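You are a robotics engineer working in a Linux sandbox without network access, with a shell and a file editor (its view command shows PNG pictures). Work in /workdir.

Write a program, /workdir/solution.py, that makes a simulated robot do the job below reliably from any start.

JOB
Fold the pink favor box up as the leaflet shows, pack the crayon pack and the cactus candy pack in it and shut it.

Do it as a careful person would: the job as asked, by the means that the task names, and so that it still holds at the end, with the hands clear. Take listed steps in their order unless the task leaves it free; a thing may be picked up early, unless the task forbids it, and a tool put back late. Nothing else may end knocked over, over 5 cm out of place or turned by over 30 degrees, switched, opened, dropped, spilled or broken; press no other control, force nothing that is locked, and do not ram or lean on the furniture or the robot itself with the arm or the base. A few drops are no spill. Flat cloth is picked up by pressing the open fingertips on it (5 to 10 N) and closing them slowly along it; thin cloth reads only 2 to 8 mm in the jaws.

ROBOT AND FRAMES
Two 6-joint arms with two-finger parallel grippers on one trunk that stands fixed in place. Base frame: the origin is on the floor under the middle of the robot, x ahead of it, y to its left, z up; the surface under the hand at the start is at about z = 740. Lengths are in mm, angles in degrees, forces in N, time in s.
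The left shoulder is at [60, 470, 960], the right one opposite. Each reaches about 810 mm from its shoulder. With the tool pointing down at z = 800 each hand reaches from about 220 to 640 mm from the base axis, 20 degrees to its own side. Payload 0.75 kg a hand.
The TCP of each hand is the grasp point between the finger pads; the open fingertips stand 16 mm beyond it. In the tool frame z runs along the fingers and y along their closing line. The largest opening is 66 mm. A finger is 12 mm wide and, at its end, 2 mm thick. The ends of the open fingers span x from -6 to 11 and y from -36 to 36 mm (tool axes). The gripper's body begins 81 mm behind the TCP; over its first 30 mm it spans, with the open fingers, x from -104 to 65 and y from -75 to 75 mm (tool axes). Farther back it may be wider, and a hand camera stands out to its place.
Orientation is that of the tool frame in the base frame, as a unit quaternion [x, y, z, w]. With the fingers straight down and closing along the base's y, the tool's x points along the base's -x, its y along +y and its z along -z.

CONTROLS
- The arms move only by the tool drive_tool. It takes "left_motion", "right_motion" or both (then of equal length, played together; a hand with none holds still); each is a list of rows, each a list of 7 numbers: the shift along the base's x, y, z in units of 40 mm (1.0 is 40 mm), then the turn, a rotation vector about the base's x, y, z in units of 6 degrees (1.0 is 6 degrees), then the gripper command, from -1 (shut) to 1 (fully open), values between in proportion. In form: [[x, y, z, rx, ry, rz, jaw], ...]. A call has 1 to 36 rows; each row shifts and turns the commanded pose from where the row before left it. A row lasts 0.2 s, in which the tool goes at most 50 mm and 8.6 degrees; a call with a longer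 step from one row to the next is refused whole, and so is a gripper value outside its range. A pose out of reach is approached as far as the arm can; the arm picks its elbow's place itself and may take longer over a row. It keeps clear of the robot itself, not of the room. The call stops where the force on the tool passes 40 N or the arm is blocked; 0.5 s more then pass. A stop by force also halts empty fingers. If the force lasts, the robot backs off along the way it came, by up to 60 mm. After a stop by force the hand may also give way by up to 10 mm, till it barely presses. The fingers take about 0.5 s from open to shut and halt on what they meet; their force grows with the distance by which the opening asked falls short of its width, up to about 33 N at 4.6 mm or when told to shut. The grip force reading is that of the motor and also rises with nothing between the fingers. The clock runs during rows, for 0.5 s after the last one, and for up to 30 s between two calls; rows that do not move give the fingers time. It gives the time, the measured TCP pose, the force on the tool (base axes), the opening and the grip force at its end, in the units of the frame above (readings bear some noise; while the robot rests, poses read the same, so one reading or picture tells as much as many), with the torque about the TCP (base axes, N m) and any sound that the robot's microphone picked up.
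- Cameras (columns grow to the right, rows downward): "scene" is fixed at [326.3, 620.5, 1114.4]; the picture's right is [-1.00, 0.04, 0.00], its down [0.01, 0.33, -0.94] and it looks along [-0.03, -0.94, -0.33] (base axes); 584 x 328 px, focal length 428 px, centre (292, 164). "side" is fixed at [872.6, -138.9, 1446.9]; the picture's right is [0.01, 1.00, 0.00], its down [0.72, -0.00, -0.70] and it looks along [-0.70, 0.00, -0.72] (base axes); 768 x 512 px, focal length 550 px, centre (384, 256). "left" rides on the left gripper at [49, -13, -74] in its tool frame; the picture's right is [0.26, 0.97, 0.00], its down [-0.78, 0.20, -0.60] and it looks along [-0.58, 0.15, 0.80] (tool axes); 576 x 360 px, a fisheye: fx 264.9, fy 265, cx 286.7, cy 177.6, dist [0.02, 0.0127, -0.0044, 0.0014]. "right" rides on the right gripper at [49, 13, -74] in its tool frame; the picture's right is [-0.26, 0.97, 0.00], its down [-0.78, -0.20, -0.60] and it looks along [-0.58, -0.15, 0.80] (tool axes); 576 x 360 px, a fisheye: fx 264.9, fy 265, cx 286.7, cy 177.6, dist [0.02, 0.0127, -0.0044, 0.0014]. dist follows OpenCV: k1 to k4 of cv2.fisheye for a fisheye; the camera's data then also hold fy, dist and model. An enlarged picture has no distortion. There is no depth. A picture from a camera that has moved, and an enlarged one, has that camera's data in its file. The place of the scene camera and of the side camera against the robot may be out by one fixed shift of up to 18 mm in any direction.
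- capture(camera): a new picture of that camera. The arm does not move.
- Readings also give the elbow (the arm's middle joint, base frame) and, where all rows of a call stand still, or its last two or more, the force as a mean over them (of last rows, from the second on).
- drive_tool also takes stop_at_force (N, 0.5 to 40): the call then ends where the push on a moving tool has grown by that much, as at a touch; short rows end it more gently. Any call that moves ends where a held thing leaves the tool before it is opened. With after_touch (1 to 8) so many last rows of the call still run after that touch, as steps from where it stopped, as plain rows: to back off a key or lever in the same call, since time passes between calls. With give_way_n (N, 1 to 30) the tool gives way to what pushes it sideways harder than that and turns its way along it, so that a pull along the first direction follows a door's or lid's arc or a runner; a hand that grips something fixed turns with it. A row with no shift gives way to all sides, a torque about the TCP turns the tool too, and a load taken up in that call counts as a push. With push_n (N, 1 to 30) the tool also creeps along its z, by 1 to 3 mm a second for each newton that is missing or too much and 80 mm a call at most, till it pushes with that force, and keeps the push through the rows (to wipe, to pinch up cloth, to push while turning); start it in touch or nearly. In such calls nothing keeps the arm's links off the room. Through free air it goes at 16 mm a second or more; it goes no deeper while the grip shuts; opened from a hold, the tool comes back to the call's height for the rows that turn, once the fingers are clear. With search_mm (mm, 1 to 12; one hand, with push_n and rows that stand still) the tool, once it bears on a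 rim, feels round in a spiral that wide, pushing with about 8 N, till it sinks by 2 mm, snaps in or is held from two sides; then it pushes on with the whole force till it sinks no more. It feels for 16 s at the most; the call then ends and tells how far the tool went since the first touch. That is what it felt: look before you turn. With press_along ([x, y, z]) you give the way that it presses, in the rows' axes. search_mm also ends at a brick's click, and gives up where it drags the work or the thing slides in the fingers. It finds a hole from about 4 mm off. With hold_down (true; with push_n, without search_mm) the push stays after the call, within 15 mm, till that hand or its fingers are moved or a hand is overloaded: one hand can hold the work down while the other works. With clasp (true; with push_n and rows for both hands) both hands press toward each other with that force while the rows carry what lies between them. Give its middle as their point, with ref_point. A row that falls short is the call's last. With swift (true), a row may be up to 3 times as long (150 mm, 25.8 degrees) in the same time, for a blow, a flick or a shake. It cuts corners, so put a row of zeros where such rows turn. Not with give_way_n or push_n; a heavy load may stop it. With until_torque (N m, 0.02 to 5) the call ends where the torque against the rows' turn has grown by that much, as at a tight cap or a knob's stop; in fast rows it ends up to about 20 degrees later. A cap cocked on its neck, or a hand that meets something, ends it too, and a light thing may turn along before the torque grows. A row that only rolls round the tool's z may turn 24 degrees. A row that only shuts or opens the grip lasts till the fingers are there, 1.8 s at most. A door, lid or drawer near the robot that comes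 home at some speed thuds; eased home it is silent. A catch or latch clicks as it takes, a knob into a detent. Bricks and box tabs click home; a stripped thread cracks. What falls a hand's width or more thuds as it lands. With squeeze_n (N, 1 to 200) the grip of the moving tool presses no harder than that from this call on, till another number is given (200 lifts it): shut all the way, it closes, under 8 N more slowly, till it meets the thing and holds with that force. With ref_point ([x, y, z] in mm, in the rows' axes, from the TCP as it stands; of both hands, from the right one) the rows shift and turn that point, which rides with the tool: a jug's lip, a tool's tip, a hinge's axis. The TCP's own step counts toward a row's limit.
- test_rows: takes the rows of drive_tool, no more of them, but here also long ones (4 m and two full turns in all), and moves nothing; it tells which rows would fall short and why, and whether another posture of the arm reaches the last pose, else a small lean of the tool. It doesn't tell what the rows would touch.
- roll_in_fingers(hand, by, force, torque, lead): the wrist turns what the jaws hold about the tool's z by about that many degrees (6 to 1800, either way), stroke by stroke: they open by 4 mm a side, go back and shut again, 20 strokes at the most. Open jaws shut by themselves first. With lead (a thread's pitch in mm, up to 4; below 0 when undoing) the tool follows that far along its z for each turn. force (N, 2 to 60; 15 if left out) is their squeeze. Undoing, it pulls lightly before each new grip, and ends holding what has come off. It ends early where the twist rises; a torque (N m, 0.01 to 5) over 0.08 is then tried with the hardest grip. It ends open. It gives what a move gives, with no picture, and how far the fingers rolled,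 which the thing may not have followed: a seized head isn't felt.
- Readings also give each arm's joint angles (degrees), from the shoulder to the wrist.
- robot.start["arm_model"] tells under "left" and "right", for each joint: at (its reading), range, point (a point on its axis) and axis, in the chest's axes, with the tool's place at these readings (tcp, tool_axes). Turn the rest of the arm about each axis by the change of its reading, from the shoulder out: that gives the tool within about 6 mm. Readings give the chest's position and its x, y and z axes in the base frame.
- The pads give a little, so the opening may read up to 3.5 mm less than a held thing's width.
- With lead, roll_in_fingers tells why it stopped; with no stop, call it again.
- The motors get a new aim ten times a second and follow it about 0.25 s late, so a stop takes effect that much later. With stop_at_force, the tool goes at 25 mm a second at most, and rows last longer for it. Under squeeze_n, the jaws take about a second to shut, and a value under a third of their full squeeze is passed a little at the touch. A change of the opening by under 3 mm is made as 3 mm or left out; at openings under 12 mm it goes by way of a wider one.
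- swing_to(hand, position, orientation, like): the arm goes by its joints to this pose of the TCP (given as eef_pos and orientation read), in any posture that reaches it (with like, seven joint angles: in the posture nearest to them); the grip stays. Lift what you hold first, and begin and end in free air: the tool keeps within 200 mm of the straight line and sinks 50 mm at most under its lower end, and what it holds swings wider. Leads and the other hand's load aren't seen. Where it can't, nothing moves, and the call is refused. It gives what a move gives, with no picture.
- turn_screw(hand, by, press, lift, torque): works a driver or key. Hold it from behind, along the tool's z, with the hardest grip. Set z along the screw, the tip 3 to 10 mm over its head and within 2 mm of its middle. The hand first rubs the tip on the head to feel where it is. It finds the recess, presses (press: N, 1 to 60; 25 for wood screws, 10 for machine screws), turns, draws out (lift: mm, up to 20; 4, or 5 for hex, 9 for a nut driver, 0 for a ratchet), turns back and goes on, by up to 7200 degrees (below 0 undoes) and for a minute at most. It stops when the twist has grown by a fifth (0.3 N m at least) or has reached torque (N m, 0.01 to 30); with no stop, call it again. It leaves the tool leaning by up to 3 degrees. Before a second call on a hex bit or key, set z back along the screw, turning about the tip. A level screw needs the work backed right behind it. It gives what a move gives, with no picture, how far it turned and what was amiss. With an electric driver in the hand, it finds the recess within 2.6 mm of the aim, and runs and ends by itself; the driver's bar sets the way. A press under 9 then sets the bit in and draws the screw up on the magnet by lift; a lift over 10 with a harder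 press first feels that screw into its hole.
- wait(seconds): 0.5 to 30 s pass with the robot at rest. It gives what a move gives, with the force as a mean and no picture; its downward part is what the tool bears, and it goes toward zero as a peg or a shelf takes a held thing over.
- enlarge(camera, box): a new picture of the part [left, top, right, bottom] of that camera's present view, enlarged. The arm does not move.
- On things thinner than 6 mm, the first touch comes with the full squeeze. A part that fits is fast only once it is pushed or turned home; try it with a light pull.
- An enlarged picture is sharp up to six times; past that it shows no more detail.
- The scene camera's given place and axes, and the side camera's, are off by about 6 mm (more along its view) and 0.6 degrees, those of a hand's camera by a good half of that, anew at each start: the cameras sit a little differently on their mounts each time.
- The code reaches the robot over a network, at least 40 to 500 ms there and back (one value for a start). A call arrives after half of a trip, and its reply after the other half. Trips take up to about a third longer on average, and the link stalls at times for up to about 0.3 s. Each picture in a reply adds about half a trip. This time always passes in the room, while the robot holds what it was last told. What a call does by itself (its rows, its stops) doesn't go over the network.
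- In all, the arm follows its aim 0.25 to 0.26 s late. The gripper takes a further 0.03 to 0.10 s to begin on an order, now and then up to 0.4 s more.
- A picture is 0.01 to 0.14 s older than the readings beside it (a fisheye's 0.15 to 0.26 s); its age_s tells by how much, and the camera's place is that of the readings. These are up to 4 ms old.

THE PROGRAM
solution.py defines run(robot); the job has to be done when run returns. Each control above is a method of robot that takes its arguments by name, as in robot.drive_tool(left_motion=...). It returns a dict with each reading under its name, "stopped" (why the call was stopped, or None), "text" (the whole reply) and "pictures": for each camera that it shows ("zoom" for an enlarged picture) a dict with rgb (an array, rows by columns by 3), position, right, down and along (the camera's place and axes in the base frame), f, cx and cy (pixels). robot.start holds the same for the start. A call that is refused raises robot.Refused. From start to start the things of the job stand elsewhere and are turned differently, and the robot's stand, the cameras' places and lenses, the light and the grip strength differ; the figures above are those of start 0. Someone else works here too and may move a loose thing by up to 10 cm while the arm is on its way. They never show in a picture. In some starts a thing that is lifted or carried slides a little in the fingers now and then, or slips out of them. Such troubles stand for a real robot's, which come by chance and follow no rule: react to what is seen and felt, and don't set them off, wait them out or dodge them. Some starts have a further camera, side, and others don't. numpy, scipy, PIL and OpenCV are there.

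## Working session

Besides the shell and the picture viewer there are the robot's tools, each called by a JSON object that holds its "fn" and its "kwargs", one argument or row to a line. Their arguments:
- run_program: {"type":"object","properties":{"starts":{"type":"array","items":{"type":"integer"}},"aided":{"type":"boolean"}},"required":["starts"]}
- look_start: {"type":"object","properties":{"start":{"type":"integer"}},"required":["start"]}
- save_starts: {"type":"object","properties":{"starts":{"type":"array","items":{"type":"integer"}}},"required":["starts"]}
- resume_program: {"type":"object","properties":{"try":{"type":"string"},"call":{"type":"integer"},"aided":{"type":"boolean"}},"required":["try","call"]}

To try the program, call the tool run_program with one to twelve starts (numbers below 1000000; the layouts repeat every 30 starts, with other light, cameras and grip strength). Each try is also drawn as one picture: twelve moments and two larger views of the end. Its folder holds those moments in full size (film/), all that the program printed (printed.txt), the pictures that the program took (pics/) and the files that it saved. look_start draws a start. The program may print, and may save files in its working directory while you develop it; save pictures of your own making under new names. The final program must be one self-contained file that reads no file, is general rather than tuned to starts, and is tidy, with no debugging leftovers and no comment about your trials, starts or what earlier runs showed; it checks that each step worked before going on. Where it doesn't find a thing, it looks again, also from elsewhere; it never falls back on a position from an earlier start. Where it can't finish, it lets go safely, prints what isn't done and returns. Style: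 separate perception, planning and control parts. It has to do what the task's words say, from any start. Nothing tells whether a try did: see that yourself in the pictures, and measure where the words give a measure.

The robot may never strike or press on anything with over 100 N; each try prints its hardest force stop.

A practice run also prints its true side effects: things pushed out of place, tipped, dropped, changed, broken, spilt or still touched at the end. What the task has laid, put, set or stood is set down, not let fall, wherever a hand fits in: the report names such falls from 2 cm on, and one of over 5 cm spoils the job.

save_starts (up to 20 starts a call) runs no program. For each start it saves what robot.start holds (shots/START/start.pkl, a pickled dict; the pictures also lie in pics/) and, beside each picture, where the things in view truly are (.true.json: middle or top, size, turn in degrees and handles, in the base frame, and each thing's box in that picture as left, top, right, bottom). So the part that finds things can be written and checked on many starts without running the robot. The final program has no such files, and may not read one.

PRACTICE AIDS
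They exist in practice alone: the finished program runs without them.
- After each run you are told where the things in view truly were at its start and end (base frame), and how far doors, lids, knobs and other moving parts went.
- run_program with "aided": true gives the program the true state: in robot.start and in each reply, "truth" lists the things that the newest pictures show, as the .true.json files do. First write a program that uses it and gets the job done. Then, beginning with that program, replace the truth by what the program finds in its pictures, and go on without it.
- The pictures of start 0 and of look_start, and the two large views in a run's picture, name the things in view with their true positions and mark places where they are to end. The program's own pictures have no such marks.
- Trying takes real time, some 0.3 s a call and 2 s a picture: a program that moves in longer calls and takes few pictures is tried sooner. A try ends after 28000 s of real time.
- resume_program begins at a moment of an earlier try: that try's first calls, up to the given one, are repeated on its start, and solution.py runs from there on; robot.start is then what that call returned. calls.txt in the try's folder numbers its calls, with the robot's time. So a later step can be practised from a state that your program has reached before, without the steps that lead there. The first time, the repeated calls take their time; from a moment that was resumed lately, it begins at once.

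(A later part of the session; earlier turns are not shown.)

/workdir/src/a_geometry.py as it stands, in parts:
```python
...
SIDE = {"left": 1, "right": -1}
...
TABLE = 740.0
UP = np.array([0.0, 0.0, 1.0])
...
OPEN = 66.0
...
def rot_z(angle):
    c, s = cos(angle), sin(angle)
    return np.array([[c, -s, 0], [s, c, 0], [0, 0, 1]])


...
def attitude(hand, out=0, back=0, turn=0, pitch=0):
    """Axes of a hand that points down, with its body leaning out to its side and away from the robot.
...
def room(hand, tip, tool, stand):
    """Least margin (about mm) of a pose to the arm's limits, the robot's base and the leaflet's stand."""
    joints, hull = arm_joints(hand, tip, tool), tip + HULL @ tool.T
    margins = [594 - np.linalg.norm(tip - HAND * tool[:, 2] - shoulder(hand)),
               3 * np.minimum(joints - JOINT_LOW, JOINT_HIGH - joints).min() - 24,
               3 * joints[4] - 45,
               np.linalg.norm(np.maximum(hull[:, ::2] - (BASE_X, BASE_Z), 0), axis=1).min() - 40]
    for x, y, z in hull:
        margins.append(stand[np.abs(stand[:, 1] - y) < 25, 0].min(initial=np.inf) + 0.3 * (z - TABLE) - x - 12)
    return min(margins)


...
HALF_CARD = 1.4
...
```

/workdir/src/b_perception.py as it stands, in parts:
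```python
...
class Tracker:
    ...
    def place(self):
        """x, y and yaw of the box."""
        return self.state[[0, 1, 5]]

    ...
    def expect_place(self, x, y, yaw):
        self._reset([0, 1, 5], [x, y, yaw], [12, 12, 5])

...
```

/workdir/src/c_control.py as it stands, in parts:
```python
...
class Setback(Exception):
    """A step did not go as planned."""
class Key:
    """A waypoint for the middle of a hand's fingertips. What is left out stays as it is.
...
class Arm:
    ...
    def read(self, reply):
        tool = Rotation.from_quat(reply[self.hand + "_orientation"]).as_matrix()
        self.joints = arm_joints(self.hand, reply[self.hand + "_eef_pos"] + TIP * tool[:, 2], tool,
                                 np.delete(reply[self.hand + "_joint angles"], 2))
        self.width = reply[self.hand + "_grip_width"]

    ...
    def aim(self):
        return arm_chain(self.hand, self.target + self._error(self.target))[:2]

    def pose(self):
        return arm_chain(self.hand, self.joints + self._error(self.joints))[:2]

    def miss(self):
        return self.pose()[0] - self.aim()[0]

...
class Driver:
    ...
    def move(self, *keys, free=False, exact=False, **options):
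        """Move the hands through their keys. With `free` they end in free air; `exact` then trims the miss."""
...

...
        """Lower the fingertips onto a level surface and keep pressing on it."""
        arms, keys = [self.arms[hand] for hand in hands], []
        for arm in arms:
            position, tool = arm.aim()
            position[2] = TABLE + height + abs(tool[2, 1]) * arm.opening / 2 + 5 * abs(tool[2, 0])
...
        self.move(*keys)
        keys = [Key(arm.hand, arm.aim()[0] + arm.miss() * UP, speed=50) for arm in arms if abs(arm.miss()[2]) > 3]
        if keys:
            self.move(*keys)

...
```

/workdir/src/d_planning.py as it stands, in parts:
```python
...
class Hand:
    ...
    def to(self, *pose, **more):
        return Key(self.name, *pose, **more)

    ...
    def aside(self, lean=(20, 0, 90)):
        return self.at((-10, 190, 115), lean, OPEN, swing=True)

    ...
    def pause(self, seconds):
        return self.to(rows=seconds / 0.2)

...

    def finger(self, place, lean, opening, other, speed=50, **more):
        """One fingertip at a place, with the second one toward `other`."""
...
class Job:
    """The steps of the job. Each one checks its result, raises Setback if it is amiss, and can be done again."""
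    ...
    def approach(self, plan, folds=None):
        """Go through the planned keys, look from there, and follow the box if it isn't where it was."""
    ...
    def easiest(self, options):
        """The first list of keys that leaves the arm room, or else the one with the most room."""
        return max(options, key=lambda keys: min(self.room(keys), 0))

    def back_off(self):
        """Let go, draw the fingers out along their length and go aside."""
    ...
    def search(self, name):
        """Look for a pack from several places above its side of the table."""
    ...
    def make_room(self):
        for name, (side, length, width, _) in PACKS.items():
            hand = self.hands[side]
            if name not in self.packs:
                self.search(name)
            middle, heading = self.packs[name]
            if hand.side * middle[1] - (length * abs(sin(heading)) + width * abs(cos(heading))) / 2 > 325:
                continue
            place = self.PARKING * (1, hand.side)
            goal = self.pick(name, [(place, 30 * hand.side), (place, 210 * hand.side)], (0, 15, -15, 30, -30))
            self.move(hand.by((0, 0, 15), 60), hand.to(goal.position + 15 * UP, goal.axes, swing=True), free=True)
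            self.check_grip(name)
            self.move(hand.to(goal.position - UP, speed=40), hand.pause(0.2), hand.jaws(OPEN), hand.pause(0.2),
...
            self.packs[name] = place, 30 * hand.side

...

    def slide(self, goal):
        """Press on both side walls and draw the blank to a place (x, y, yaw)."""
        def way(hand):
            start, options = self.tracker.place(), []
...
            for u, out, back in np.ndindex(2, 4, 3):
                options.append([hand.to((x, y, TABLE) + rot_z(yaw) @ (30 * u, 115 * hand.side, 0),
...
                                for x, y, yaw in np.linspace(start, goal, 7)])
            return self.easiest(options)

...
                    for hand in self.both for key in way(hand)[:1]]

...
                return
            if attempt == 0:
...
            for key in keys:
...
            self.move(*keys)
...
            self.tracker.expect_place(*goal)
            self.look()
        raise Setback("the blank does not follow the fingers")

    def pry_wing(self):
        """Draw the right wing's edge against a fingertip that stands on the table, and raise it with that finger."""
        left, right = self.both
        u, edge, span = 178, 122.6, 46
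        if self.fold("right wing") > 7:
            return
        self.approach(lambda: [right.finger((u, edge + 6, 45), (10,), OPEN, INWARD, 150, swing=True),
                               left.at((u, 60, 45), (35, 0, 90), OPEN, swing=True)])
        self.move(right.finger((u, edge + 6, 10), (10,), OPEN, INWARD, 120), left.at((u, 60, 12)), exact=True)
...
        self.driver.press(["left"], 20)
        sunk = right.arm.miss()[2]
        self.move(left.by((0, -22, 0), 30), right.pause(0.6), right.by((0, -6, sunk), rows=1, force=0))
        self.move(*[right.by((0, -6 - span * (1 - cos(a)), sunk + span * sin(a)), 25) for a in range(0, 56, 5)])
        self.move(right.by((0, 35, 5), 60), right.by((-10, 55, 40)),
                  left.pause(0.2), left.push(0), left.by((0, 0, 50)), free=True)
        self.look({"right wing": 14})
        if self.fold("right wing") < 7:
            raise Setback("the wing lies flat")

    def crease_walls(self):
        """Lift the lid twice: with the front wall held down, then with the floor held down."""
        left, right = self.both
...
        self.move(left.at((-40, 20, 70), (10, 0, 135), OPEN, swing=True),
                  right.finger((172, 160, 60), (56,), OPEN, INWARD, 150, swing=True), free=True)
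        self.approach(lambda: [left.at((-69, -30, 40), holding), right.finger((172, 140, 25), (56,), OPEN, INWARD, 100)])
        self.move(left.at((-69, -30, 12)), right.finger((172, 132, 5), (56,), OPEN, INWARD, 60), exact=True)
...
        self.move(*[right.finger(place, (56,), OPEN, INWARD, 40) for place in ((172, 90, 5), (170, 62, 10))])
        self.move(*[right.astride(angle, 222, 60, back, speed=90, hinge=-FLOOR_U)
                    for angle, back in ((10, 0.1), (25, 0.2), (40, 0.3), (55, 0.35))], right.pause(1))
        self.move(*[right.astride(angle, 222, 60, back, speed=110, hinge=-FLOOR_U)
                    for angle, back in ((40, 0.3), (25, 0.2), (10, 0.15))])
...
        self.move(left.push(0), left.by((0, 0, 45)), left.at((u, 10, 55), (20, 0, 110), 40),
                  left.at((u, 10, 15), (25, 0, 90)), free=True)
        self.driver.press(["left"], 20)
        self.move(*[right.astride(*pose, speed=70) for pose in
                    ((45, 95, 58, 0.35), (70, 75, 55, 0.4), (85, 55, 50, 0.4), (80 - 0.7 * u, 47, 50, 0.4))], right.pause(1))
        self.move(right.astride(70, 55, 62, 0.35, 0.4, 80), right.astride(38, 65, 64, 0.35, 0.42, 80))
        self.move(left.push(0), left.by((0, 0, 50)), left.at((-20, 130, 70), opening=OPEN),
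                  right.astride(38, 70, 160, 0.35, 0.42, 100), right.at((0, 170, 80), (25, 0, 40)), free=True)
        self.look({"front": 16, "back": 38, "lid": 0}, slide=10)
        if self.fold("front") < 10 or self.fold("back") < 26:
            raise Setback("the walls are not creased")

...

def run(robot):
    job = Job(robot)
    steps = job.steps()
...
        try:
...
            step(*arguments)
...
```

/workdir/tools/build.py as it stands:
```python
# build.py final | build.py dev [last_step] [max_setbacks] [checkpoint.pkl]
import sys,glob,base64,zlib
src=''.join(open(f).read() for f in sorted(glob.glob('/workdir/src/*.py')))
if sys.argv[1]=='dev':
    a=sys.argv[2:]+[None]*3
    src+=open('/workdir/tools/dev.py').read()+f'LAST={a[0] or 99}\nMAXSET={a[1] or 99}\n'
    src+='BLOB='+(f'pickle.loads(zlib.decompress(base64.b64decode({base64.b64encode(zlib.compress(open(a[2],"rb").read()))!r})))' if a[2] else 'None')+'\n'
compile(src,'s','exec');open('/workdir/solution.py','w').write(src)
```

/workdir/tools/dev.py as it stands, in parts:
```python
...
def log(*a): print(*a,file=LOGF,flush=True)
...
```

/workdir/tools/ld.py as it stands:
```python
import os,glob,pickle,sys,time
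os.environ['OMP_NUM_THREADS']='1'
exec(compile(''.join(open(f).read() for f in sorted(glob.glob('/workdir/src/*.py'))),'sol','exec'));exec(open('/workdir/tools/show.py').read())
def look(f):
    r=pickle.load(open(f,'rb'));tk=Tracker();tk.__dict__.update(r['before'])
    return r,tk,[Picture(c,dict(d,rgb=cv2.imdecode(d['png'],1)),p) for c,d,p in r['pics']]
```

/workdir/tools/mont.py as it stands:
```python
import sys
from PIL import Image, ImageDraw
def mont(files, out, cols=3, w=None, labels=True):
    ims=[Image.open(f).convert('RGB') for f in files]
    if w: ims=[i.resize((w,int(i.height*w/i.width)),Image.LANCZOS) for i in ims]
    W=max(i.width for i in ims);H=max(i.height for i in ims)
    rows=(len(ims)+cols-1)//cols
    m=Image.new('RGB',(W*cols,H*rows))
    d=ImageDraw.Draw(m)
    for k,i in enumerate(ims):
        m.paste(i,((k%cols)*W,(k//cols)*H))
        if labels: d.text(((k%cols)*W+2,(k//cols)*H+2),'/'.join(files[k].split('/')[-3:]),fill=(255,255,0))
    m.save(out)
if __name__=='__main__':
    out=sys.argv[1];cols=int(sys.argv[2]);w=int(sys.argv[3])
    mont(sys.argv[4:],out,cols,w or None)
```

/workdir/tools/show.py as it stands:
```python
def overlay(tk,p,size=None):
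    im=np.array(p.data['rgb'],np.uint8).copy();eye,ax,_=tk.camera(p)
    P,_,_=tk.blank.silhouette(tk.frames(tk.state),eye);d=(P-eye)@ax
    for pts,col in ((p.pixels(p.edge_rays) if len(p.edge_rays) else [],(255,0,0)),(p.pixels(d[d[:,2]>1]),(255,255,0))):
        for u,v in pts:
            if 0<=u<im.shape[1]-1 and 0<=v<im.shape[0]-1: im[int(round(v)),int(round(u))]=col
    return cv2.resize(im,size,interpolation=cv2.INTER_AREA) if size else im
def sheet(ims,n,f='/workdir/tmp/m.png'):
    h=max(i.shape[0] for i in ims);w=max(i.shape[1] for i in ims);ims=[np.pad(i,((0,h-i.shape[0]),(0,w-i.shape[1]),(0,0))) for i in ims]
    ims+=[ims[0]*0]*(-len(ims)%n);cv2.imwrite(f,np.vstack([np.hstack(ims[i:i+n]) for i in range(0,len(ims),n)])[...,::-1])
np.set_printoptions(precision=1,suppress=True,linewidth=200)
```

```bash
cd /workdir; cat > tools/ed.py <<'E'
import glob,re
def rep(a,b,n=1):
    hits=[f for f in glob.glob('/workdir/src/*.py') if a in open(f).read()]
    assert len(hits)==1 and (n==0 or open(hits[0]).read().count(a)==n),('match problem',len(hits),a[:70])
    s=open(hits[0]).read();open(hits[0],'w').write(s.replace(a,b))
def meth(text,f='d_planning',after=None):
    """replace (or add after `after`) a method/function by name"""
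    p=f'/workdir/src/{f}.py';s=open(p).read();text=text.strip('\n')+'\n';ind,name=re.search(r'^( *)def (\w+)',text,re.M).groups()
    m=re.search(rf'^{ind}def {after or name}\(.*\n(?:\n*{ind} .*\n)*',s,re.M);assert m,name
    open(p,'w').write(s[:m.end()]+'\n'*(1 if ind else 2)+text+s[m.end():] if after else s[:m.start()]+text+s[m.end():])
def drop(name,f='d_planning',ind='    '):
    p=f'/workdir/src/{f}.py';s=open(p).read();m=re.search(rf'^{ind}def {name}\(.*\n(?:\n*{ind} .*\n)*\n',s,re.M);open(p,'w').write(s[:m.start()]+s[m.end():])
E
python3 - <<'E'
exec(open('/workdir/tools/ed.py').read())
rep("axis=1).min() - 42]","axis=1).min() - 40]")
rep("hand.to(goal.position + 70 * UP), hand.aside())","hand.to(goal.position + 70 * UP), hand.aside(), squeeze_n=200)")
rep("def press(self, hands, force, height=1.5):","def press(self, hands, force, height=2 * HALF_CARD):")
rep("keys += [Key(arm.hand, position, speed=50), Key(arm.hand, force=-force * UP)]","keys += [Key(arm.hand, position, speed=50), Key(arm.hand, rows=1), Key(arm.hand, force=-force * UP)]")
rep('self.driver.press(["right"], 10)','self.driver.press(["right"], 10, 0)')
meth('''
    def slide(self, goal):
        """Press on both side walls and draw the blank to a place (x, y, yaw)."""
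        def way(hand):
            start, options = self.tracker.place(), []
            rows = max(np.abs((goal - start) / (60, 60, 30)).max(), 0.5)
            for u, out, back in np.ndindex(2, 4, 3):
                options.append([hand.to((x, y, TABLE) + rot_z(yaw) @ (30 * u, 115 * hand.side, 0),
                                        attitude(hand.name, 6 + 8 * out, 10 * back, -hand.side * yaw), rows=rows)
                                for x, y, yaw in np.linspace(start, goal, 7)])
            return self.easiest(options)

        def above(height, opening, **more):
            return [hand.to(key.position + height * UP, key.axes, opening, **more)
                    for hand in self.both for key in way(hand)[:1]]

        for attempt in range(6):
            if np.abs((goal - self.tracker.place()) / (7, 15, 4)).max() < 1 + attempt / 10:
                return
            if attempt == 0:
                self.approach(lambda: above(60, OPEN, swing=True))
            self.move(*above(20, 0), *above(12, 0), free=True)
            self.driver.press(SIDE, 12)
            keys = way(self.left) + way(self.right)
            for key in keys:
                key.position[2] = self.hands[key.hand].arm.aim()[0][2]
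            strain = [hand.arm.miss() for hand in self.both]
            self.move(*keys)
            self.move(*[hand.to(hand.arm.aim()[0] + np.clip(before - hand.arm.miss(), -15, 15) * (1.2, 1.2, 0), speed=50)
                        for hand, before in zip(self.both, strain)])
            self.move(*[key for hand in self.both for key in hand.lift_off(58)], free=True)
            self.tracker.expect_place(*goal)
            self.look()
        raise Setback("the blank does not follow the fingers")
''')
meth('''
    def lift_off(self, height):
        """Ease off a push, rise straight up and open."""
        position = self.arm.pose()[0]
        return [self.to(position, force=0), self.to(position + 20 * UP, rows=1.5), self.to(position + height * UP, opening=OPEN)]
''',after='pause')
rep("""        near = np.clip((316 - self.tracker.place()[0]) / 25, 0, 1)
        holding = (0, 0, 180, 4 + 8 * near)
""","""        holding = (0, 0, 180, 15)
""")
rep('self.driver.press(["left"], 22)\n        self.move(*[right.finger','self.driver.press(["left"], 19)\n        self.move(*[right.finger')
rep("(55, 0.35))])","(55, 0.35))], right.pause(1))")
rep("u = -32 + 5 * near","u = max(-32, 272 - self.tracker.place()[0])")
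rep("(103 - 8 * near, 47, 50, 0.4))])","(80 - 0.7 * u, 47, 50, 0.4))], right.pause(1))")
meth('''
def run(robot):
    job = Job(robot)
    steps = job.steps()
    setbacks = 0
    while steps and setbacks < 5:
        _, step, *arguments = steps[0]
        try:
            if setbacks:
                job.back_off()
                job.look(slide=20)
            step(*arguments)
            steps, setbacks = steps[1:], 0
        except Setback:
            setbacks += 1
''')
E
python3 tools/build.py dev 20 1; cat > tools/lg.sh <<'E'
# lg.sh run_start from_step [to_step]
cd /workdir; awk -v a=$2 -v b=${3:-$2} '/^== /{s=$2} (s>=a&&s<=b)' runs/*$1/log.txt | cut -c1-${4:-170} | sed 's/ | $//'
E
cat > tools/sm.sh <<'E'
cd /workdir; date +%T; n=${1:-$(ls runs | tail -1 | cut -c1-3)}; for d in runs/${n}_*; do echo "$(basename $d): $(awk '/^== /{s=$2" "$3; c=$5} /SETBACK/{printf "[%s@%s:%s] ", s, c, substr($0,10,48)} /^END/{print "end in " s, $2,$3}' $d/log.txt)"; done
E
```

```text
(no output)
```

{"fn": "run_program", "kwargs": {
  "starts": [0,3,10,14],
  "aided": true
}}

```text
start 0: the program ran to its end; ended at 312 s after 172 calls; force stops 0; side effects: none; picture: runs/059_start0/film.png
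truly, at the start (base frame, mm): pink favor box middle [247.0, -71.0, 741.0], turned -92.0 degrees; crayon pack middle [419.0, 97.0, 749.0], turned 40.0 degrees; pink favor box inside top [251.0, -72.0, 743.0], turned -92.0 degrees; cactus candy pack middle [391.0, -376.0, 750.0], turned -105.0 degrees; pink favor box left back ear middle [333.0, 36.0, 741.0], turned to 0.0 degrees (shut 90.0, open 0.0); pink favor box left lid wing middle [417.0, 20.0, 741.0], turned to 0.0 degrees (shut 90.0, open 0.0); pink favor box back wall middle [331.0, -74.0, 741.0], turned to -0.0 degrees (shut 90.0, open 0.0); pink favor box lid middle [413.0, -77.0, 741.0], turned to -0.0 degrees (shut 90.0, open 0.0); pink favor box left outer wall middle [250.0, 45.0, 741.0], turned to -0.0 degrees (shut 90.0, open 0.0); pink favor box left wall top middle [251.0, 75.0, 741.0], turned to 0.0 degrees (shut 90.0, open 0.0); pink favor box left inner wall middle [252.0, 106.0, 741.0], turned to 0.0 degrees (shut 90.0, open 0.0); pink favor box tuck flap middle [492.0, -79.0, 741.0], turned to -0.0 degrees (shut 90.0, open 0.0); pink favor box right lid wing middle [411.0, -174.0, 741.0], turned to 0.0 degrees (shut 90.0, open 0.0); pink favor box right back ear middle [326.0, -184.0, 741.0], turned to 0.0 degrees (shut 90.0, open 0.0); pink favor box left front ear middle [168.0, 41.0, 741.0], turned to -0.0 degrees (shut 90.0, open 0.0); pink favor box front wall middle [163.0, -69.0, 741.0], turned to 0.0 degrees (shut 90.0, open 0.0)
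truly, at the end (base frame, mm): pink favor box middle [386.0, -15.0, 742.0], turned -103.0 degrees; crayon pack middle [498.0, 386.0, 749.0], turned 30.0 degrees; pink favor box inside top [390.0, -16.0, 743.0], turned -103.0 degrees; cactus candy pack middle [391.0, -376.0, 750.0], turned -105.0 degrees; pink favor box right wall top middle [351.0, -158.0, 742.0], turned to 0.2 degrees (shut 90.0, open 0.0); pink favor box right inner wall middle [344.0, -187.0, 743.0], turned to 0.0 degrees (shut 90.0, open 0.0); pink favor box right front ear middle [300.0, -107.0, 767.0], turned to -6.7 degrees (shut 90.0, open 0.0); pink favor box right outer wall middle [359.0, -128.0, 742.0], turned to 0.7 degrees (shut 90.0, open 0.0); pink favor box left inner wall middle [427.0, 157.0, 743.0], turned to 0.0 degrees (shut 90.0, open 0.0); pink favor box right back ear middle [436.0, -140.0, 756.0], turned to 0.1 degrees (shut 90.0, open 0.0); pink favor box left wall top middle [420.0, 128.0, 742.0], turned to 0.9 degrees (shut 90.0, open 0.0); pink favor box left front ear middle [354.0, 105.0, 768.0], turned to 1.2 degrees (shut 90.0, open 0.0); pink favor box left outer wall middle [413.0, 98.0, 742.0], turned to 0.4 degrees (shut 90.0, open 0.0); pink favor box right lid wing middle [505.0, -143.0, 808.0], turned to 16.1 degrees (shut 90.0, open 0.0); pink favor box left back ear middle [468.0, 50.0, 776.0], turned to 96.2 degrees (shut 90.0, open 0.0); pink favor box front wall middle [328.0, -1.0, 769.0], turned to 83.6 degrees (shut 90.0, open 0.0)
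truly, parts that move: pink favor box left back ear turns from 90 (shut) to 0 (open) degrees: 0 at the start, 0 to 172 on the way, 96.2 at the end; pink favor box left lid wing turns from 90 (shut) to 0 (open) degrees: 0 at the start, 0 to 0.1 on the way, 0.1 at the end; pink favor box back wall turns from 90 (shut) to 0 (open) degrees: -0 at the start, -0 to 95.2 on the way, 33 at the end; pink favor box lid turns from 90 (shut) to 0 (open) degrees: -0 at the start, -0 to 7.3 on the way, 2.1 at the end; pink favor box left outer wall turns from 90 (shut) to 0 (open) degrees: -0 at the start, -0 to 2.8 on the way, 0.4 at the end; pink favor box left wall top turns from 90 (shut) to 0 (open) degrees: 0 at the start, 0 to 1.4 on the way, 0.9 at the end; pink favor box left inner wall turns from 90 (shut) to 0 (open) degrees: 0 at the start, 0 to 0 on the way, 0 at the end; pink favor box tuck flap turns from 90 (shut) to 0 (open) degrees: -0 at the start, -0 to 0.1 on the way, 0.1 at the end
7 fold_ears an ear stands out
7 fold_ears an ear stands out

start 3: the program ran to its end; ended at 88 s after 39 calls; force stops 0; side effects: none; picture: runs/059_start3/film.png
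truly, at the start (base frame, mm): pink favor box middle [248.0, -17.0, 741.0], turned -118.0 degrees; crayon pack middle [398.0, 281.0, 749.0], turned -63.0 degrees; pink favor box inside top [252.0, -19.0, 743.0], turned -118.0 degrees; cactus candy pack middle [372.0, -267.0, 750.0], turned -132.0 degrees; pink favor box left wall top middle [317.0, 113.0, 741.0], turned to 0.0 degrees (shut 90.0, open 0.0); pink favor box left outer wall middle [303.0, 85.0, 741.0], turned to -0.0 degrees (shut 90.0, open 0.0); pink favor box left inner wall middle [331.0, 139.0, 741.0], turned to 0.0 degrees (shut 90.0, open 0.0); pink favor box left back ear middle [373.0, 41.0, 741.0], turned to 0.0 degrees (shut 90.0, open 0.0); pink favor box left front ear middle [227.0, 119.0, 741.0], turned to -0.0 degrees (shut 90.0, open 0.0); pink favor box left lid wing middle [442.0, -10.0, 741.0], turned to 0.0 degrees (shut 90.0, open 0.0); pink favor box back wall middle [322.0, -57.0, 741.0], turned to -0.0 degrees (shut 90.0, open 0.0); pink favor box front wall middle [174.0, 22.0, 741.0], turned to 0.0 degrees (shut 90.0, open 0.0); pink favor box lid middle [395.0, -95.0, 741.0], turned to -0.0 degrees (shut 90.0, open 0.0); pink favor box right lid wing middle [350.0, -182.0, 741.0], turned to 0.0 degrees (shut 90.0, open 0.0); pink favor box right back ear middle [270.0, -153.0, 741.0], turned to 0.0 degrees (shut 90.0, open 0.0); pink favor box right outer wall middle [194.0, -119.0, 741.0], turned to -0.0 degrees (shut 90.0, open 0.0)
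truly, at the end (base frame, mm): pink favor box middle [248.0, -17.0, 741.0], turned -118.0 degrees; crayon pack middle [495.0, 389.0, 749.0], turned -150.0 degrees; pink favor box inside top [252.0, -19.0, 743.0], turned -118.0 degrees; cactus candy pack middle [315.0, -297.0, 750.0], turned -133.0 degrees; pink favor box left inner wall middle [331.0, 139.0, 741.0], turned to 0.0 degrees (shut 90.0, open 0.0); pink favor box left wall top middle [317.0, 113.0, 741.0], turned to 0.0 degrees (shut 90.0, open 0.0); pink favor box left outer wall middle [303.0, 85.0, 741.0], turned to -0.0 degrees (shut 90.0, open 0.0); pink favor box left front ear middle [227.0, 119.0, 741.0], turned to -0.0 degrees (shut 90.0, open 0.0); pink favor box left back ear middle [373.0, 41.0, 741.0], turned to 0.0 degrees (shut 90.0, open 0.0); pink favor box left lid wing middle [442.0, -10.0, 741.0], turned to 0.0 degrees (shut 90.0, open 0.0); pink favor box right back ear middle [270.0, -153.0, 741.0], turned to 0.0 degrees (shut 90.0, open 0.0); pink favor box right lid wing middle [350.0, -182.0, 741.0], turned to 0.0 degrees (shut 90.0, open 0.0); pink favor box front wall middle [174.0, 22.0, 741.0], turned to 0.0 degrees (shut 90.0, open 0.0); pink favor box right inner wall middle [165.0, -173.0, 741.0], turned to 0.0 degrees (shut 90.0, open 0.0); pink favor box back wall middle [322.0, -57.0, 741.0], turned to -0.0 degrees (shut 90.0, open 0.0); pink favor box right wall top middle [179.0, -147.0, 741.0], turned to 0.0 degrees (shut 90.0, open 0.0)
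truly, parts that move: pink favor box left wall top turns from 90 (shut) to 0 (open) degrees: 0 at the start, 0 to 0 on the way, 0 at the end; pink favor box left outer wall turns from 90 (shut) to 0 (open) degrees: -0 at the start, -0 to -0 on the way, -0 at the end; pink favor box left inner wall turns from 90 (shut) to 0 (open) degrees: 0 at the start, 0 to 0 on the way, 0 at the end; pink favor box left back ear turns from 90 (shut) to 0 (open) degrees: 0 at the start, 0 to 0 on the way, 0 at the end; pink favor box left front ear turns from 90 (shut) to 0 (open) degrees: -0 at the start, -0 to -0 on the way, -0 at the end; pink favor box left lid wing turns from 90 (shut) to 0 (open) degrees: 0 at the start, 0 to 0 on the way, 0 at the end; pink favor box back wall turns from 90 (shut) to 0 (open) degrees: -0 at the start, -0 to -0 on the way, -0 at the end; pink favor box front wall turns from 90 (shut) to 0 (open) degrees: 0 at the start, 0 to 0 on the way, 0 at the end
1 make_room the candy pack is not in the fingers

start 10: the program ran to its end; ended at 151 s after 76 calls; force stops 1, the hardest at 40 N; side effects: none; picture: runs/059_start10/film.png
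truly, at the start (base frame, mm): pink favor box middle [332.0, -176.0, 741.0], turned -100.0 degrees; crayon pack middle [406.0, 276.0, 749.0], turned -173.0 degrees; pink favor box inside top [336.0, -177.0, 743.0], turned -100.0 degrees; cactus candy pack middle [527.0, -366.0, 750.0], turned 71.0 degrees; pink favor box right back ear middle [394.0, -299.0, 741.0], turned to 0.0 degrees (shut 90.0, open 0.0); pink favor box right lid wing middle [480.0, -302.0, 741.0], turned to 0.0 degrees (shut 90.0, open 0.0); pink favor box left inner wall middle [364.0, -2.0, 741.0], turned to 0.0 degrees (shut 90.0, open 0.0); pink favor box left front ear middle [270.0, -54.0, 741.0], turned to -0.0 degrees (shut 90.0, open 0.0); pink favor box left wall top middle [358.0, -32.0, 741.0], turned to 0.0 degrees (shut 90.0, open 0.0); pink favor box right inner wall middle [300.0, -351.0, 741.0], turned to 0.0 degrees (shut 90.0, open 0.0); pink favor box right wall top middle [306.0, -321.0, 741.0], turned to 0.0 degrees (shut 90.0, open 0.0); pink favor box left outer wall middle [353.0, -62.0, 741.0], turned to -0.0 degrees (shut 90.0, open 0.0); pink favor box right outer wall middle [311.0, -291.0, 741.0], turned to -0.0 degrees (shut 90.0, open 0.0); pink favor box lid middle [496.0, -206.0, 741.0], turned to -0.0 degrees (shut 90.0, open 0.0); pink favor box back wall middle [415.0, -192.0, 741.0], turned to -0.0 degrees (shut 90.0, open 0.0); pink favor box left back ear middle [433.0, -83.0, 741.0], turned to 0.0 degrees (shut 90.0, open 0.0)
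truly, at the end (base frame, mm): pink favor box middle [325.0, -45.0, 742.0], turned -90.0 degrees; crayon pack middle [504.0, 384.0, 749.0], turned -150.0 degrees; pink favor box inside top [329.0, -45.0, 743.0], turned -90.0 degrees; cactus candy pack middle [493.0, -384.0, 750.0], turned -30.0 degrees; pink favor box front wall middle [241.0, -45.0, 742.0], turned to -0.0 degrees (shut 90.0, open 0.0); pink favor box right lid wing middle [492.0, -141.0, 747.0], turned to 16.1 degrees (shut 90.0, open 0.0); pink favor box right front ear middle [242.0, -154.0, 742.0], turned to 0.1 degrees (shut 90.0, open 0.0); pink favor box right back ear middle [408.0, -154.0, 742.0], turned to 0.1 degrees (shut 90.0, open 0.0); pink favor box right outer wall middle [325.0, -161.0, 742.0], turned to 0.0 degrees (shut 90.0, open 0.0); pink favor box lid middle [491.0, -45.0, 741.0], turned to 0.0 degrees (shut 90.0, open 0.0); pink favor box left front ear middle [242.0, 65.0, 742.0], turned to 0.0 degrees (shut 90.0, open 0.0); pink favor box right wall top middle [325.0, -192.0, 742.0], turned to 0.2 degrees (shut 90.0, open 0.0); pink favor box tuck flap middle [570.0, -45.0, 742.0], turned to 0.1 degrees (shut 90.0, open 0.0); pink favor box back wall middle [409.0, -45.0, 742.0], turned to -0.0 degrees (shut 90.0, open 0.0); pink favor box left outer wall middle [325.0, 71.0, 742.0], turned to 0.0 degrees (shut 90.0, open 0.0); pink favor box right inner wall middle [325.0, -222.0, 742.0], turned to 0.0 degrees (shut 90.0, open 0.0)
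truly, parts that move: pink favor box right back ear turns from 90 (shut) to 0 (open) degrees: 0 at the start, 0 to 0.1 on the way, 0.1 at the end; pink favor box right lid wing turns from 90 (shut) to 0 (open) degrees: 0 at the start, 0 to 40.6 on the way, 16.1 at the end; pink favor box left inner wall turns from 90 (shut) to 0 (open) degrees: 0 at the start, 0 to 0 on the way, -0 at the end; pink favor box left front ear turns from 90 (shut) to 0 (open) degrees: -0 at the start, -0 to -0 on the way, 0 at the end; pink favor box left wall top turns from 90 (shut) to 0 (open) degrees: 0 at the start, 0 to 0.2 on the way, 0.2 at the end; pink favor box right inner wall turns from 90 (shut) to 0 (open) degrees: 0 at the start, 0 to 0 on the way, 0 at the end; pink favor box right wall top turns from 90 (shut) to 0 (open) degrees: 0 at the start, 0 to 0.2 on the way, 0.2 at the end; pink favor box left outer wall turns from 90 (shut) to 0 (open) degrees: -0 at the start, -0 to -0 on the way, 0 at the end
2 straighten stopped in row 4 (right hand): the force on the tool passed 
4 crease_walls a pose was out of reach

start 14: the program ran to its end; ended at 145 s after 83 calls; force stops 2, the hardest at 40 N; side effects: favor box lid is still touched; favor box right dust is still touched; picture: runs/059_start14/film.png
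truly, at the start (base frame, mm): pink favor box middle [350.0, -52.0, 741.0], turned -129.0 degrees; crayon pack middle [540.0, 237.0, 749.0], turned 146.0 degrees; pink favor box inside top [353.0, -55.0, 743.0], turned -129.0 degrees; cactus candy pack middle [335.0, -287.0, 750.0], turned 41.0 degrees; pink favor box right back ear middle [346.0, -189.0, 741.0], turned to 0.0 degrees (shut 90.0, open 0.0); pink favor box right lid wing middle [420.0, -233.0, 741.0], turned to 0.0 degrees (shut 90.0, open 0.0); pink favor box back wall middle [416.0, -105.0, 741.0], turned to -0.0 degrees (shut 90.0, open 0.0); pink favor box right outer wall middle [277.0, -142.0, 741.0], turned to -0.0 degrees (shut 90.0, open 0.0); pink favor box right wall top middle [258.0, -167.0, 741.0], turned to 0.0 degrees (shut 90.0, open 0.0); pink favor box lid middle [480.0, -157.0, 741.0], turned to -0.0 degrees (shut 90.0, open 0.0); pink favor box right inner wall middle [239.0, -190.0, 741.0], turned to 0.0 degrees (shut 90.0, open 0.0); pink favor box front wall middle [285.0, 0.0, 741.0], turned to 0.0 degrees (shut 90.0, open 0.0); pink favor box tuck flap middle [541.0, -206.0, 741.0], turned to -0.0 degrees (shut 90.0, open 0.0); pink favor box left front ear middle [355.0, 85.0, 741.0], turned to -0.0 degrees (shut 90.0, open 0.0); pink favor box right front ear middle [217.0, -86.0, 741.0], turned to -0.0 degrees (shut 90.0, open 0.0); pink favor box left lid wing middle [542.0, -82.0, 741.0], turned to 0.0 degrees (shut 90.0, open 0.0)
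truly, at the end (base frame, mm): pink favor box middle [327.0, -24.0, 742.0], turned -93.0 degrees; crayon pack middle [499.0, 389.0, 749.0], turned 29.0 degrees; pink favor box inside top [331.0, -24.0, 743.0], turned -93.0 degrees; cactus candy pack middle [504.0, -385.0, 750.0], turned 151.0 degrees; pink favor box right lid wing middle [489.0, -130.0, 742.0], turned to 0.1 degrees (shut 90.0, open 0.0); pink favor box left lid wing middle [500.0, 64.0, 742.0], turned to 0.2 degrees (shut 90.0, open 0.0); pink favor box lid middle [493.0, -33.0, 741.0], turned to 0.0 degrees (shut 90.0, open 0.0); pink favor box right back ear middle [404.0, -138.0, 742.0], turned to 0.1 degrees (shut 90.0, open 0.0); pink favor box tuck flap middle [572.0, -37.0, 742.0], turned to 0.1 degrees (shut 90.0, open 0.0); pink favor box left back ear middle [416.0, 81.0, 742.0], turned to 0.3 degrees (shut 90.0, open 0.0); pink favor box back wall middle [411.0, -29.0, 742.0], turned to -0.0 degrees (shut 90.0, open 0.0); pink favor box right outer wall middle [321.0, -140.0, 742.0], turned to 0.0 degrees (shut 90.0, open 0.0); pink favor box left outer wall middle [333.0, 92.0, 742.0], turned to 0.0 degrees (shut 90.0, open 0.0); pink favor box right wall top middle [319.0, -171.0, 742.0], turned to 0.2 degrees (shut 90.0, open 0.0); pink favor box left wall top middle [335.0, 123.0, 742.0], turned to 0.1 degrees (shut 90.0, open 0.0); pink favor box right inner wall middle [317.0, -201.0, 742.0], turned to -0.0 degrees (shut 90.0, open 0.0)
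truly, parts that move: pink favor box right back ear turns from 90 (shut) to 0 (open) degrees: 0 at the start, 0 to 0.1 on the way, 0.1 at the end; pink favor box right lid wing turns from 90 (shut) to 0 (open) degrees: 0 at the start, 0 to 0.1 on the way, 0.1 at the end; pink favor box back wall turns from 90 (shut) to 0 (open) degrees: -0 at the start, -0 to -0 on the way, -0 at the end; pink favor box right outer wall turns from 90 (shut) to 0 (open) degrees: -0 at the start, -0 to -0 on the way, 0 at the end; pink favor box right wall top turns from 90 (shut) to 0 (open) degrees: 0 at the start, 0 to 0.2 on the way, 0.2 at the end; pink favor box lid turns from 90 (shut) to 0 (open) degrees: -0 at the start, -0 to -0 on the way, 0 at the end; pink favor box right inner wall turns from 90 (shut) to 0 (open) degrees: 0 at the start, 0 to 0 on the way, -0 at the end; pink favor box front wall turns from 90 (shut) to 0 (open) degrees: 0 at the start, 0 to 0 on the way, 0 at the end
3 pry_wing stopped in row 7 (left hand): the force on the tool passed i
3 pry_wing stopped in row 7 (left hand): the force on the tool passed i
```

```bash
cd /workdir; bash tools/sm.sh
```

```text
19:54:41
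059_start0: [7 fold_ears@111: an ear stands out] [7 fold_ears@144: an ear stands out] end in 7 fold_ears t=310 real=347
059_start10: [2 straighten@37: stopped in row 4 (right hand): the force on the] [4 crease_walls@67: a pose was out of reach] end in 4 crease_walls t=151 real=150
059_start14: [3 pry_wing@57: stopped in row 7 (left hand): the force on the ] [3 pry_wing@72: stopped in row 7 (left hand): the force on the ] end in 3 pry_wing t=145 real=153
059_start3: [1 make_room@22: the candy pack is not in the fingers] end in 1 make_room t=88 real=80
```

```bash
cd /workdir; bash tools/lg.sh 059_start3 1 | tail -5; bash tools/lg.sh 059_start10 2 4 | grep -v "LOOK\|slide+1[0-9] "; bash tools/lg.sh 059_start14 2 3 | grep "slide+2[0-9]\|wing+\(8\|9\|1[0-9]\)" | tail -14
```

```text
  !! {'right hand out of reach, approached as far as the arm can': 'row 10 (row 10: joint 6 at its end (1 is at the shoulder); short by 32.0 mm and 0.0 deg
#38 back_off+8 l -13,213,165 e0,0,0 r 117,178,254 e0,0,0 w43.1
  !! {'right hand out of reach, approached as far as the arm can': 'row 10 (row 10: joint 6 at its end (1 is at the shoulder); short by 18.0 mm and 0.0 deg
#39 back_off+8 l -9,245,233 e0,0,0 r 115,178,327 e0,0,0 w57.2
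END t=88 real=80 
== 2 straighten call 37 t=83 real=81
#44 slide+20 l -5,120,8 e-5,5,-4 r -1,116,13 e-1,1,1
#45 slide+21 l -3,117,0 e-3,2,-3 r -2,116,3 e-2,1,0
#46 slide+21 l -3,117,0 e-3,2,0
#47 slide+26 l -69,272,-1 e-2,4,-1 r -23,-32,3 e3,10,0 F-2,14,20 | box=319,-29,-2
  !! {'stopped': 'stopped in row 4 (right hand): the force on the tool passed its limit at 40 N (the readings are from after the stop); the commanded pose 
#48 slide+27 l -69,272,-1 e0,0,0 r -23,-35,3 e0,0,0
  SETBACK stopped in row 4 (right hand): the force on the tool passed its limit at 40 N (the reading
#49 back_off+8 l -7,189,124 e3,-1,9 r -7,188,122 e3,-2,7
== 2 straighten call 52 t=112 real=115
== 3 pry_wing call 52 t=112 real=115
#53 pry_wing+6 l 175,59,41 e-3,-1,-4 r 176,97,45 e-2,0,-5
#57 pry_wing+6 l 179,60,43 e1,0,-2 r 178,96,50 e0,0,-1
#59 pry_wing+8 l 176,58,11 e-2,-2,-1 r 177,96,16 e-1,0,1
#60 pry_wing+9 r 176,97,7 e-2,1,1
#61 pry_wing+10 l 176,58,6 e-2,-2,0 F11,-8,20
#62 pry_wing+12 l 181,52,6 e3,14,0 F-15,18,27 r 177,96,6 e-1,6,-1 F-18,18,7 | box=322,-33,-3
#63 pry_wing+13 r 185,84,35 e7,20,-10 F-13,21,6 | rw=41 box=325,-38,0
#64 pry_wing+14 l 174,41,42 e-4,3,-14 r 166,119,81 e-2,-1,-4 | rw=16 box=325,-44,0
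== 4 crease_walls call 67 t=136 real=139
#68 crease_wall+4 l -41,21,66 e-1,1,-4 r 173,142,85 e1,0,-2
#69 crease_wall+6 l -70,-28,41 e-1,2,1 r 171,121,52 e-1,-1,-1
#74 crease_wall+6 l -74,-23,21 e-5,7,-19 F9,-24,-5 r 172,121,51 e0,-1,-1
  !! {'left hand out of reach, approached as far as the arm can': 'row 1 (row 1: joint 2 at its end (1 is at the shoulder); short by 9.0 mm and 0.0 degrees
#76 crease_wall+7 l -72,-26,7 e0,0,0 F-9,20,4 r 172,113,34 e0,0,2
  SETBACK a pose was out of reach
END t=151 real=150 
#46 slide+29 l -124,103,59 e0,2,-2 r 23,88,59 e0,2,-3
#50 slide+20 l -1,116,14 e-1,1,2 r 0,116,13 e0,1,1
#51 slide+21 l 1,117,3 e1,2,1 r -3,118,4 e-3,3,1
#52 slide+26 l -25,119,3 e4,6,0 r 0,116,4 e-3,1,1 | box=322,-15,-3
#53 slide+27 l -27,117,3 e6,9,1 r 0,117,3 e-4,0,0
#54 slide+29 l -27,118,60 e0,1,-2 r -1,119,59 e-1,1,-2 | box=320,-16,-2
#65 pry_wing+8 l 174,60,10 e-3,-1,-2 r 177,96,13 e-1,0,-3
#66 pry_wing+9 r 177,96,7 e-1,0,1
#67 pry_wing+10 l 175,60,8 e-2,-1,2
#68 pry_wing+12 l 179,53,8 e0,0,0 r 177,96,7 e0,0,0 | box=324,-20,-3
#80 pry_wing+8 l 178,59,11 e0,-1,-1 r 177,97,13 e-1,1,-3
#81 pry_wing+9 r 178,96,7 e0,0,1
#82 pry_wing+10 l 176,59,8 e-1,-1,2 F9,-7,20
#83 pry_wing+12 l 180,52,8 e0,0,0 r 178,96,7 e0,0,0 | box=327,-24,-3
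```

```bash
cd /workdir; bash tools/lg.sh 059_start0 3 7 | head -62
```

```text
== 3 pry_wing call 43 t=70 real=82
#44 pry_wing+6 l 175,61,43 e-3,1,-2 r 178,98,50 e0,2,0
  LOOK47 1749/0.97 d -4,0,-1 -1,-2,0 box 2,0,0
#49 pry_wing+6 l 180,62,41 e1,1,-4 r 178,96,51 e0,0,0
#51 pry_wing+8 l 174,59,11 e-4,0,0 r 178,96,16 e0,0,0
#52 pry_wing+9 r 176,98,5 e-2,2,-1
#53 pry_wing+10 l 173,60,7 e-5,0,2
#54 pry_wing+12 l 178,53,7 e0,15,1 F-16,19,26 r 177,96,5 e-1,6,0 F-19,19,11 | box=305,-28,0
#55 pry_wing+13 r 184,89,27 e6,24,-15 F-13,24,5 | rw=30 box=308,-32,1
#56 pry_wing+14 l 173,40,45 e-5,2,-11 r 168,120,75 e0,1,-6 | rw=14 box=306,-37,1
  LOOK59 1914/0.98 d -5,13,-1 -7,-13,0 box 1,-2,0 rw=14~1(14)
== 4 crease_walls call 59 t=94 real=110
#60 crease_wall+4 l -41,22,65 e-1,2,-5 r 173,141,87 e1,0,0
#61 crease_wall+6 l -70,-28,40 e-1,2,0 r 169,121,52 e-3,-1,0
  LOOK64 1833/0.97 d 2,0,1 0,1,0 box 2,-2,0
#66 crease_wall+6 l -71,-26,33 e-2,4,-7 r 171,121,52 e-1,-1,-1
#68 crease_wall+7 l -71,-30,7 e-1,0,-4 r 174,113,32 e2,0,0
#69 crease_wall+8 l -70,-30,5 e-1,0,1 F-2,3,25
#70 crease_wall+9 r 171,46,36 e1,2,-2 | F=4 B=2 rw=28 tilt=4
#71 crease_wall+10 r 47,61,196 e2,2,-5 | F=47 B=12 L=5 lo=3 ro=6 rw=16 box=288,-38,1 tilt=47
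#72 crease_wall+12 r 152,46,64 e-1,1,-2 | F=14 B=0 L=1 ro=3 box=305,-38,1 tilt=14
#73 crease_wall+15 l -32,10,18 e0,0,3 | F=17 lo=1 ro=1 box=304,-35,1
#74 crease_wall+17 l -30,12,7 e2,2,2 | B=18 L=7 rw=21 box=306,-33,1 tilt=0
#75 crease_wall+18 r 24,65,52 e6,1,3 | B=95 L=1 rw=16
#76 crease_wall+20 r 86,61,64 e-1,0,-1 | B=45
#77 crease_wall+21 l -21,130,71 e-1,0,1 r 0,170,80 e0,0,0
  LOOK80 1791/0.97 d -1,-6,0 2,6,0 box 2,-1,0 F=16~1(17) B=45~1(45) L=-0~1(0)
== 5 slide call 80 t=140 real=161
#81 slide+19 l -1,117,61 e-1,2,1 r -1,116,58 e-1,1,-2
  LOOK84 1658/0.95 d 2,-1,0 0,1,0 box 2,-1,0
#86 slide+19 l -6,120,58 e-5,5,-2 r 0,115,60 e0,0,0
#87 slide+20 l -3,117,15 e-3,2,3 r 0,115,13 e0,0,1
#88 slide+21 l -3,118,3 e-3,3,0 r -2,117,3 e-2,2,0
#89 slide+26 l 57,146,3 e-10,-2,0 r 59,87,2 e-5,4,-1 F-13,12,17 | B=42 box=362,-5,0
#90 slide+27 l 64,150,3 e-10,-3,0 r 65,83,2 e-3,3,0 | box=369,-1,0
#91 slide+29 l 62,153,58 e-2,3,-3 r 65,84,58 e0,1,-3
  LOOK94 1401/0.95 d 1,2,0 1,-2,-1 box 1,-1,0
== 6 fold_front call 94 t=162 real=187
#95 fold_front+12 l -67,61,77 e0,1,2 r 18,80,68 e-2,0,-2
#96 fold_front+14 l -84,27,47 e0,1,2 r 28,60,41 e0,0,1
  LOOK99 1387/0.97 d 1,2,0 0,-2,1 box 1,-2,0
#100 fold_front+14 l -84,26,46 e0,0,0 r 29,59,40 e1,-1,0
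#102 fold_front+15 l -80,24,13 e2,-2,1 r 29,44,11 e1,0,-1
#103 fold_front+16 r 28,43,8 e0,-1,2
#104 fold_front+17 l -57,23,29 e-11,-3,-6 | F=48
#106 fold_front+18 l -3,22,28 e-5,-4,16 F-13,14,20 | F=143 lfe=-19 rfe=-19 box=374,-2,-2
#107 fold_front+19 l -54,57,84 e-1,0,0 | F=84 lfe=-7 rfe=-7
#108 fold_front+21 l -61,127,97 e-1,-1,2 r -9,150,91 e1,0,1
  LOOK111 1314/0.94 d -10,-1,0 2,-1,0 box 2,-1,-1 F=83~1(84) lfe=-0~0(-7) rfe=-0~0(-7)
== 7 fold_ears call 111 t=195 real=223
#112 fold_ears+12 l -11,191,115 e-1,1,0 r -11,192,114 e-1,2,-1
#113 fold_ears+13 l -86,129,80 e0,1,1 r 20,43,89 e0,1,-1
  LOOK116 1180/0.91 d 0,0,0 -1,1,-1 box 2,-1,0 lfe=-0~0(-7) rfe=-0~0(-7)
#118 fold_ears+13 l -84,129,79 e1,1,1 r 23,42,88 e2,0,-2
#119 hold_floor+1 r 20,14,10 e0,-1,0
#120 hold_floor+2 r 20,15,3 e0,0,-2 | box=373,-4,-2
#121 fold_ears+15 l -55,56,24 e-2,2,0 | F=114 lfe=0 box=380,-9,-7
#122 fold_ears+17 l -54,55,24 e-3,1,0 | F=92
#123 fold_ears+18 l -46,124,93 e0,-1,0 | F=84 lfe=2
#124 fold_ears+22 l 71,131,38 e-3,2,0
  LOOK127 308/0.94 d -23,10,-1 -7,-8,1 box 3,-1,0 lfe=91~12(2) rfe=-0~0(-7)
#129 fold_ears+22 l 75,130,39 e1,0,1
```

```bash
cd /workdir
bash tools/lg.sh 059_start3 1 | sed -n 7,14p; python3 tools/mont.py tmp/m.png 3 420 $(ls runs/059_start3/pics/*_{left,right}.png | sort | tail -3)
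```

```text
#31 pick+20 r 225,147,104 e-5,5,-3
#34 pick+27 r 225,163,35 e-2,-1,0 | cac=315,-297,750,-133,0
#35 pick+28 r 225,164,6 e-2,2,-1
  SETBACK the candy pack is not in the fingers
  !! {'right hand out of reach, approached as far as the arm can': 'row 14 (row 14: joint 6 at its end (1 is at the shoulder); short by 31.0 mm and 0.0 deg
#36 back_off+8 l -10,192,115 e0,0,0 r 127,174,115 e0,0,0 w15.0
  !! {'right hand out of reach, approached as far as the arm can': 'row 10 (row 10: joint 6 at its end (1 is at the shoulder); short by 6.0 mm and 0.0 degr
#37 back_off+8 l -13,198,136 e0,0,0 r 122,174,184 e0,0,0 w29.5
```

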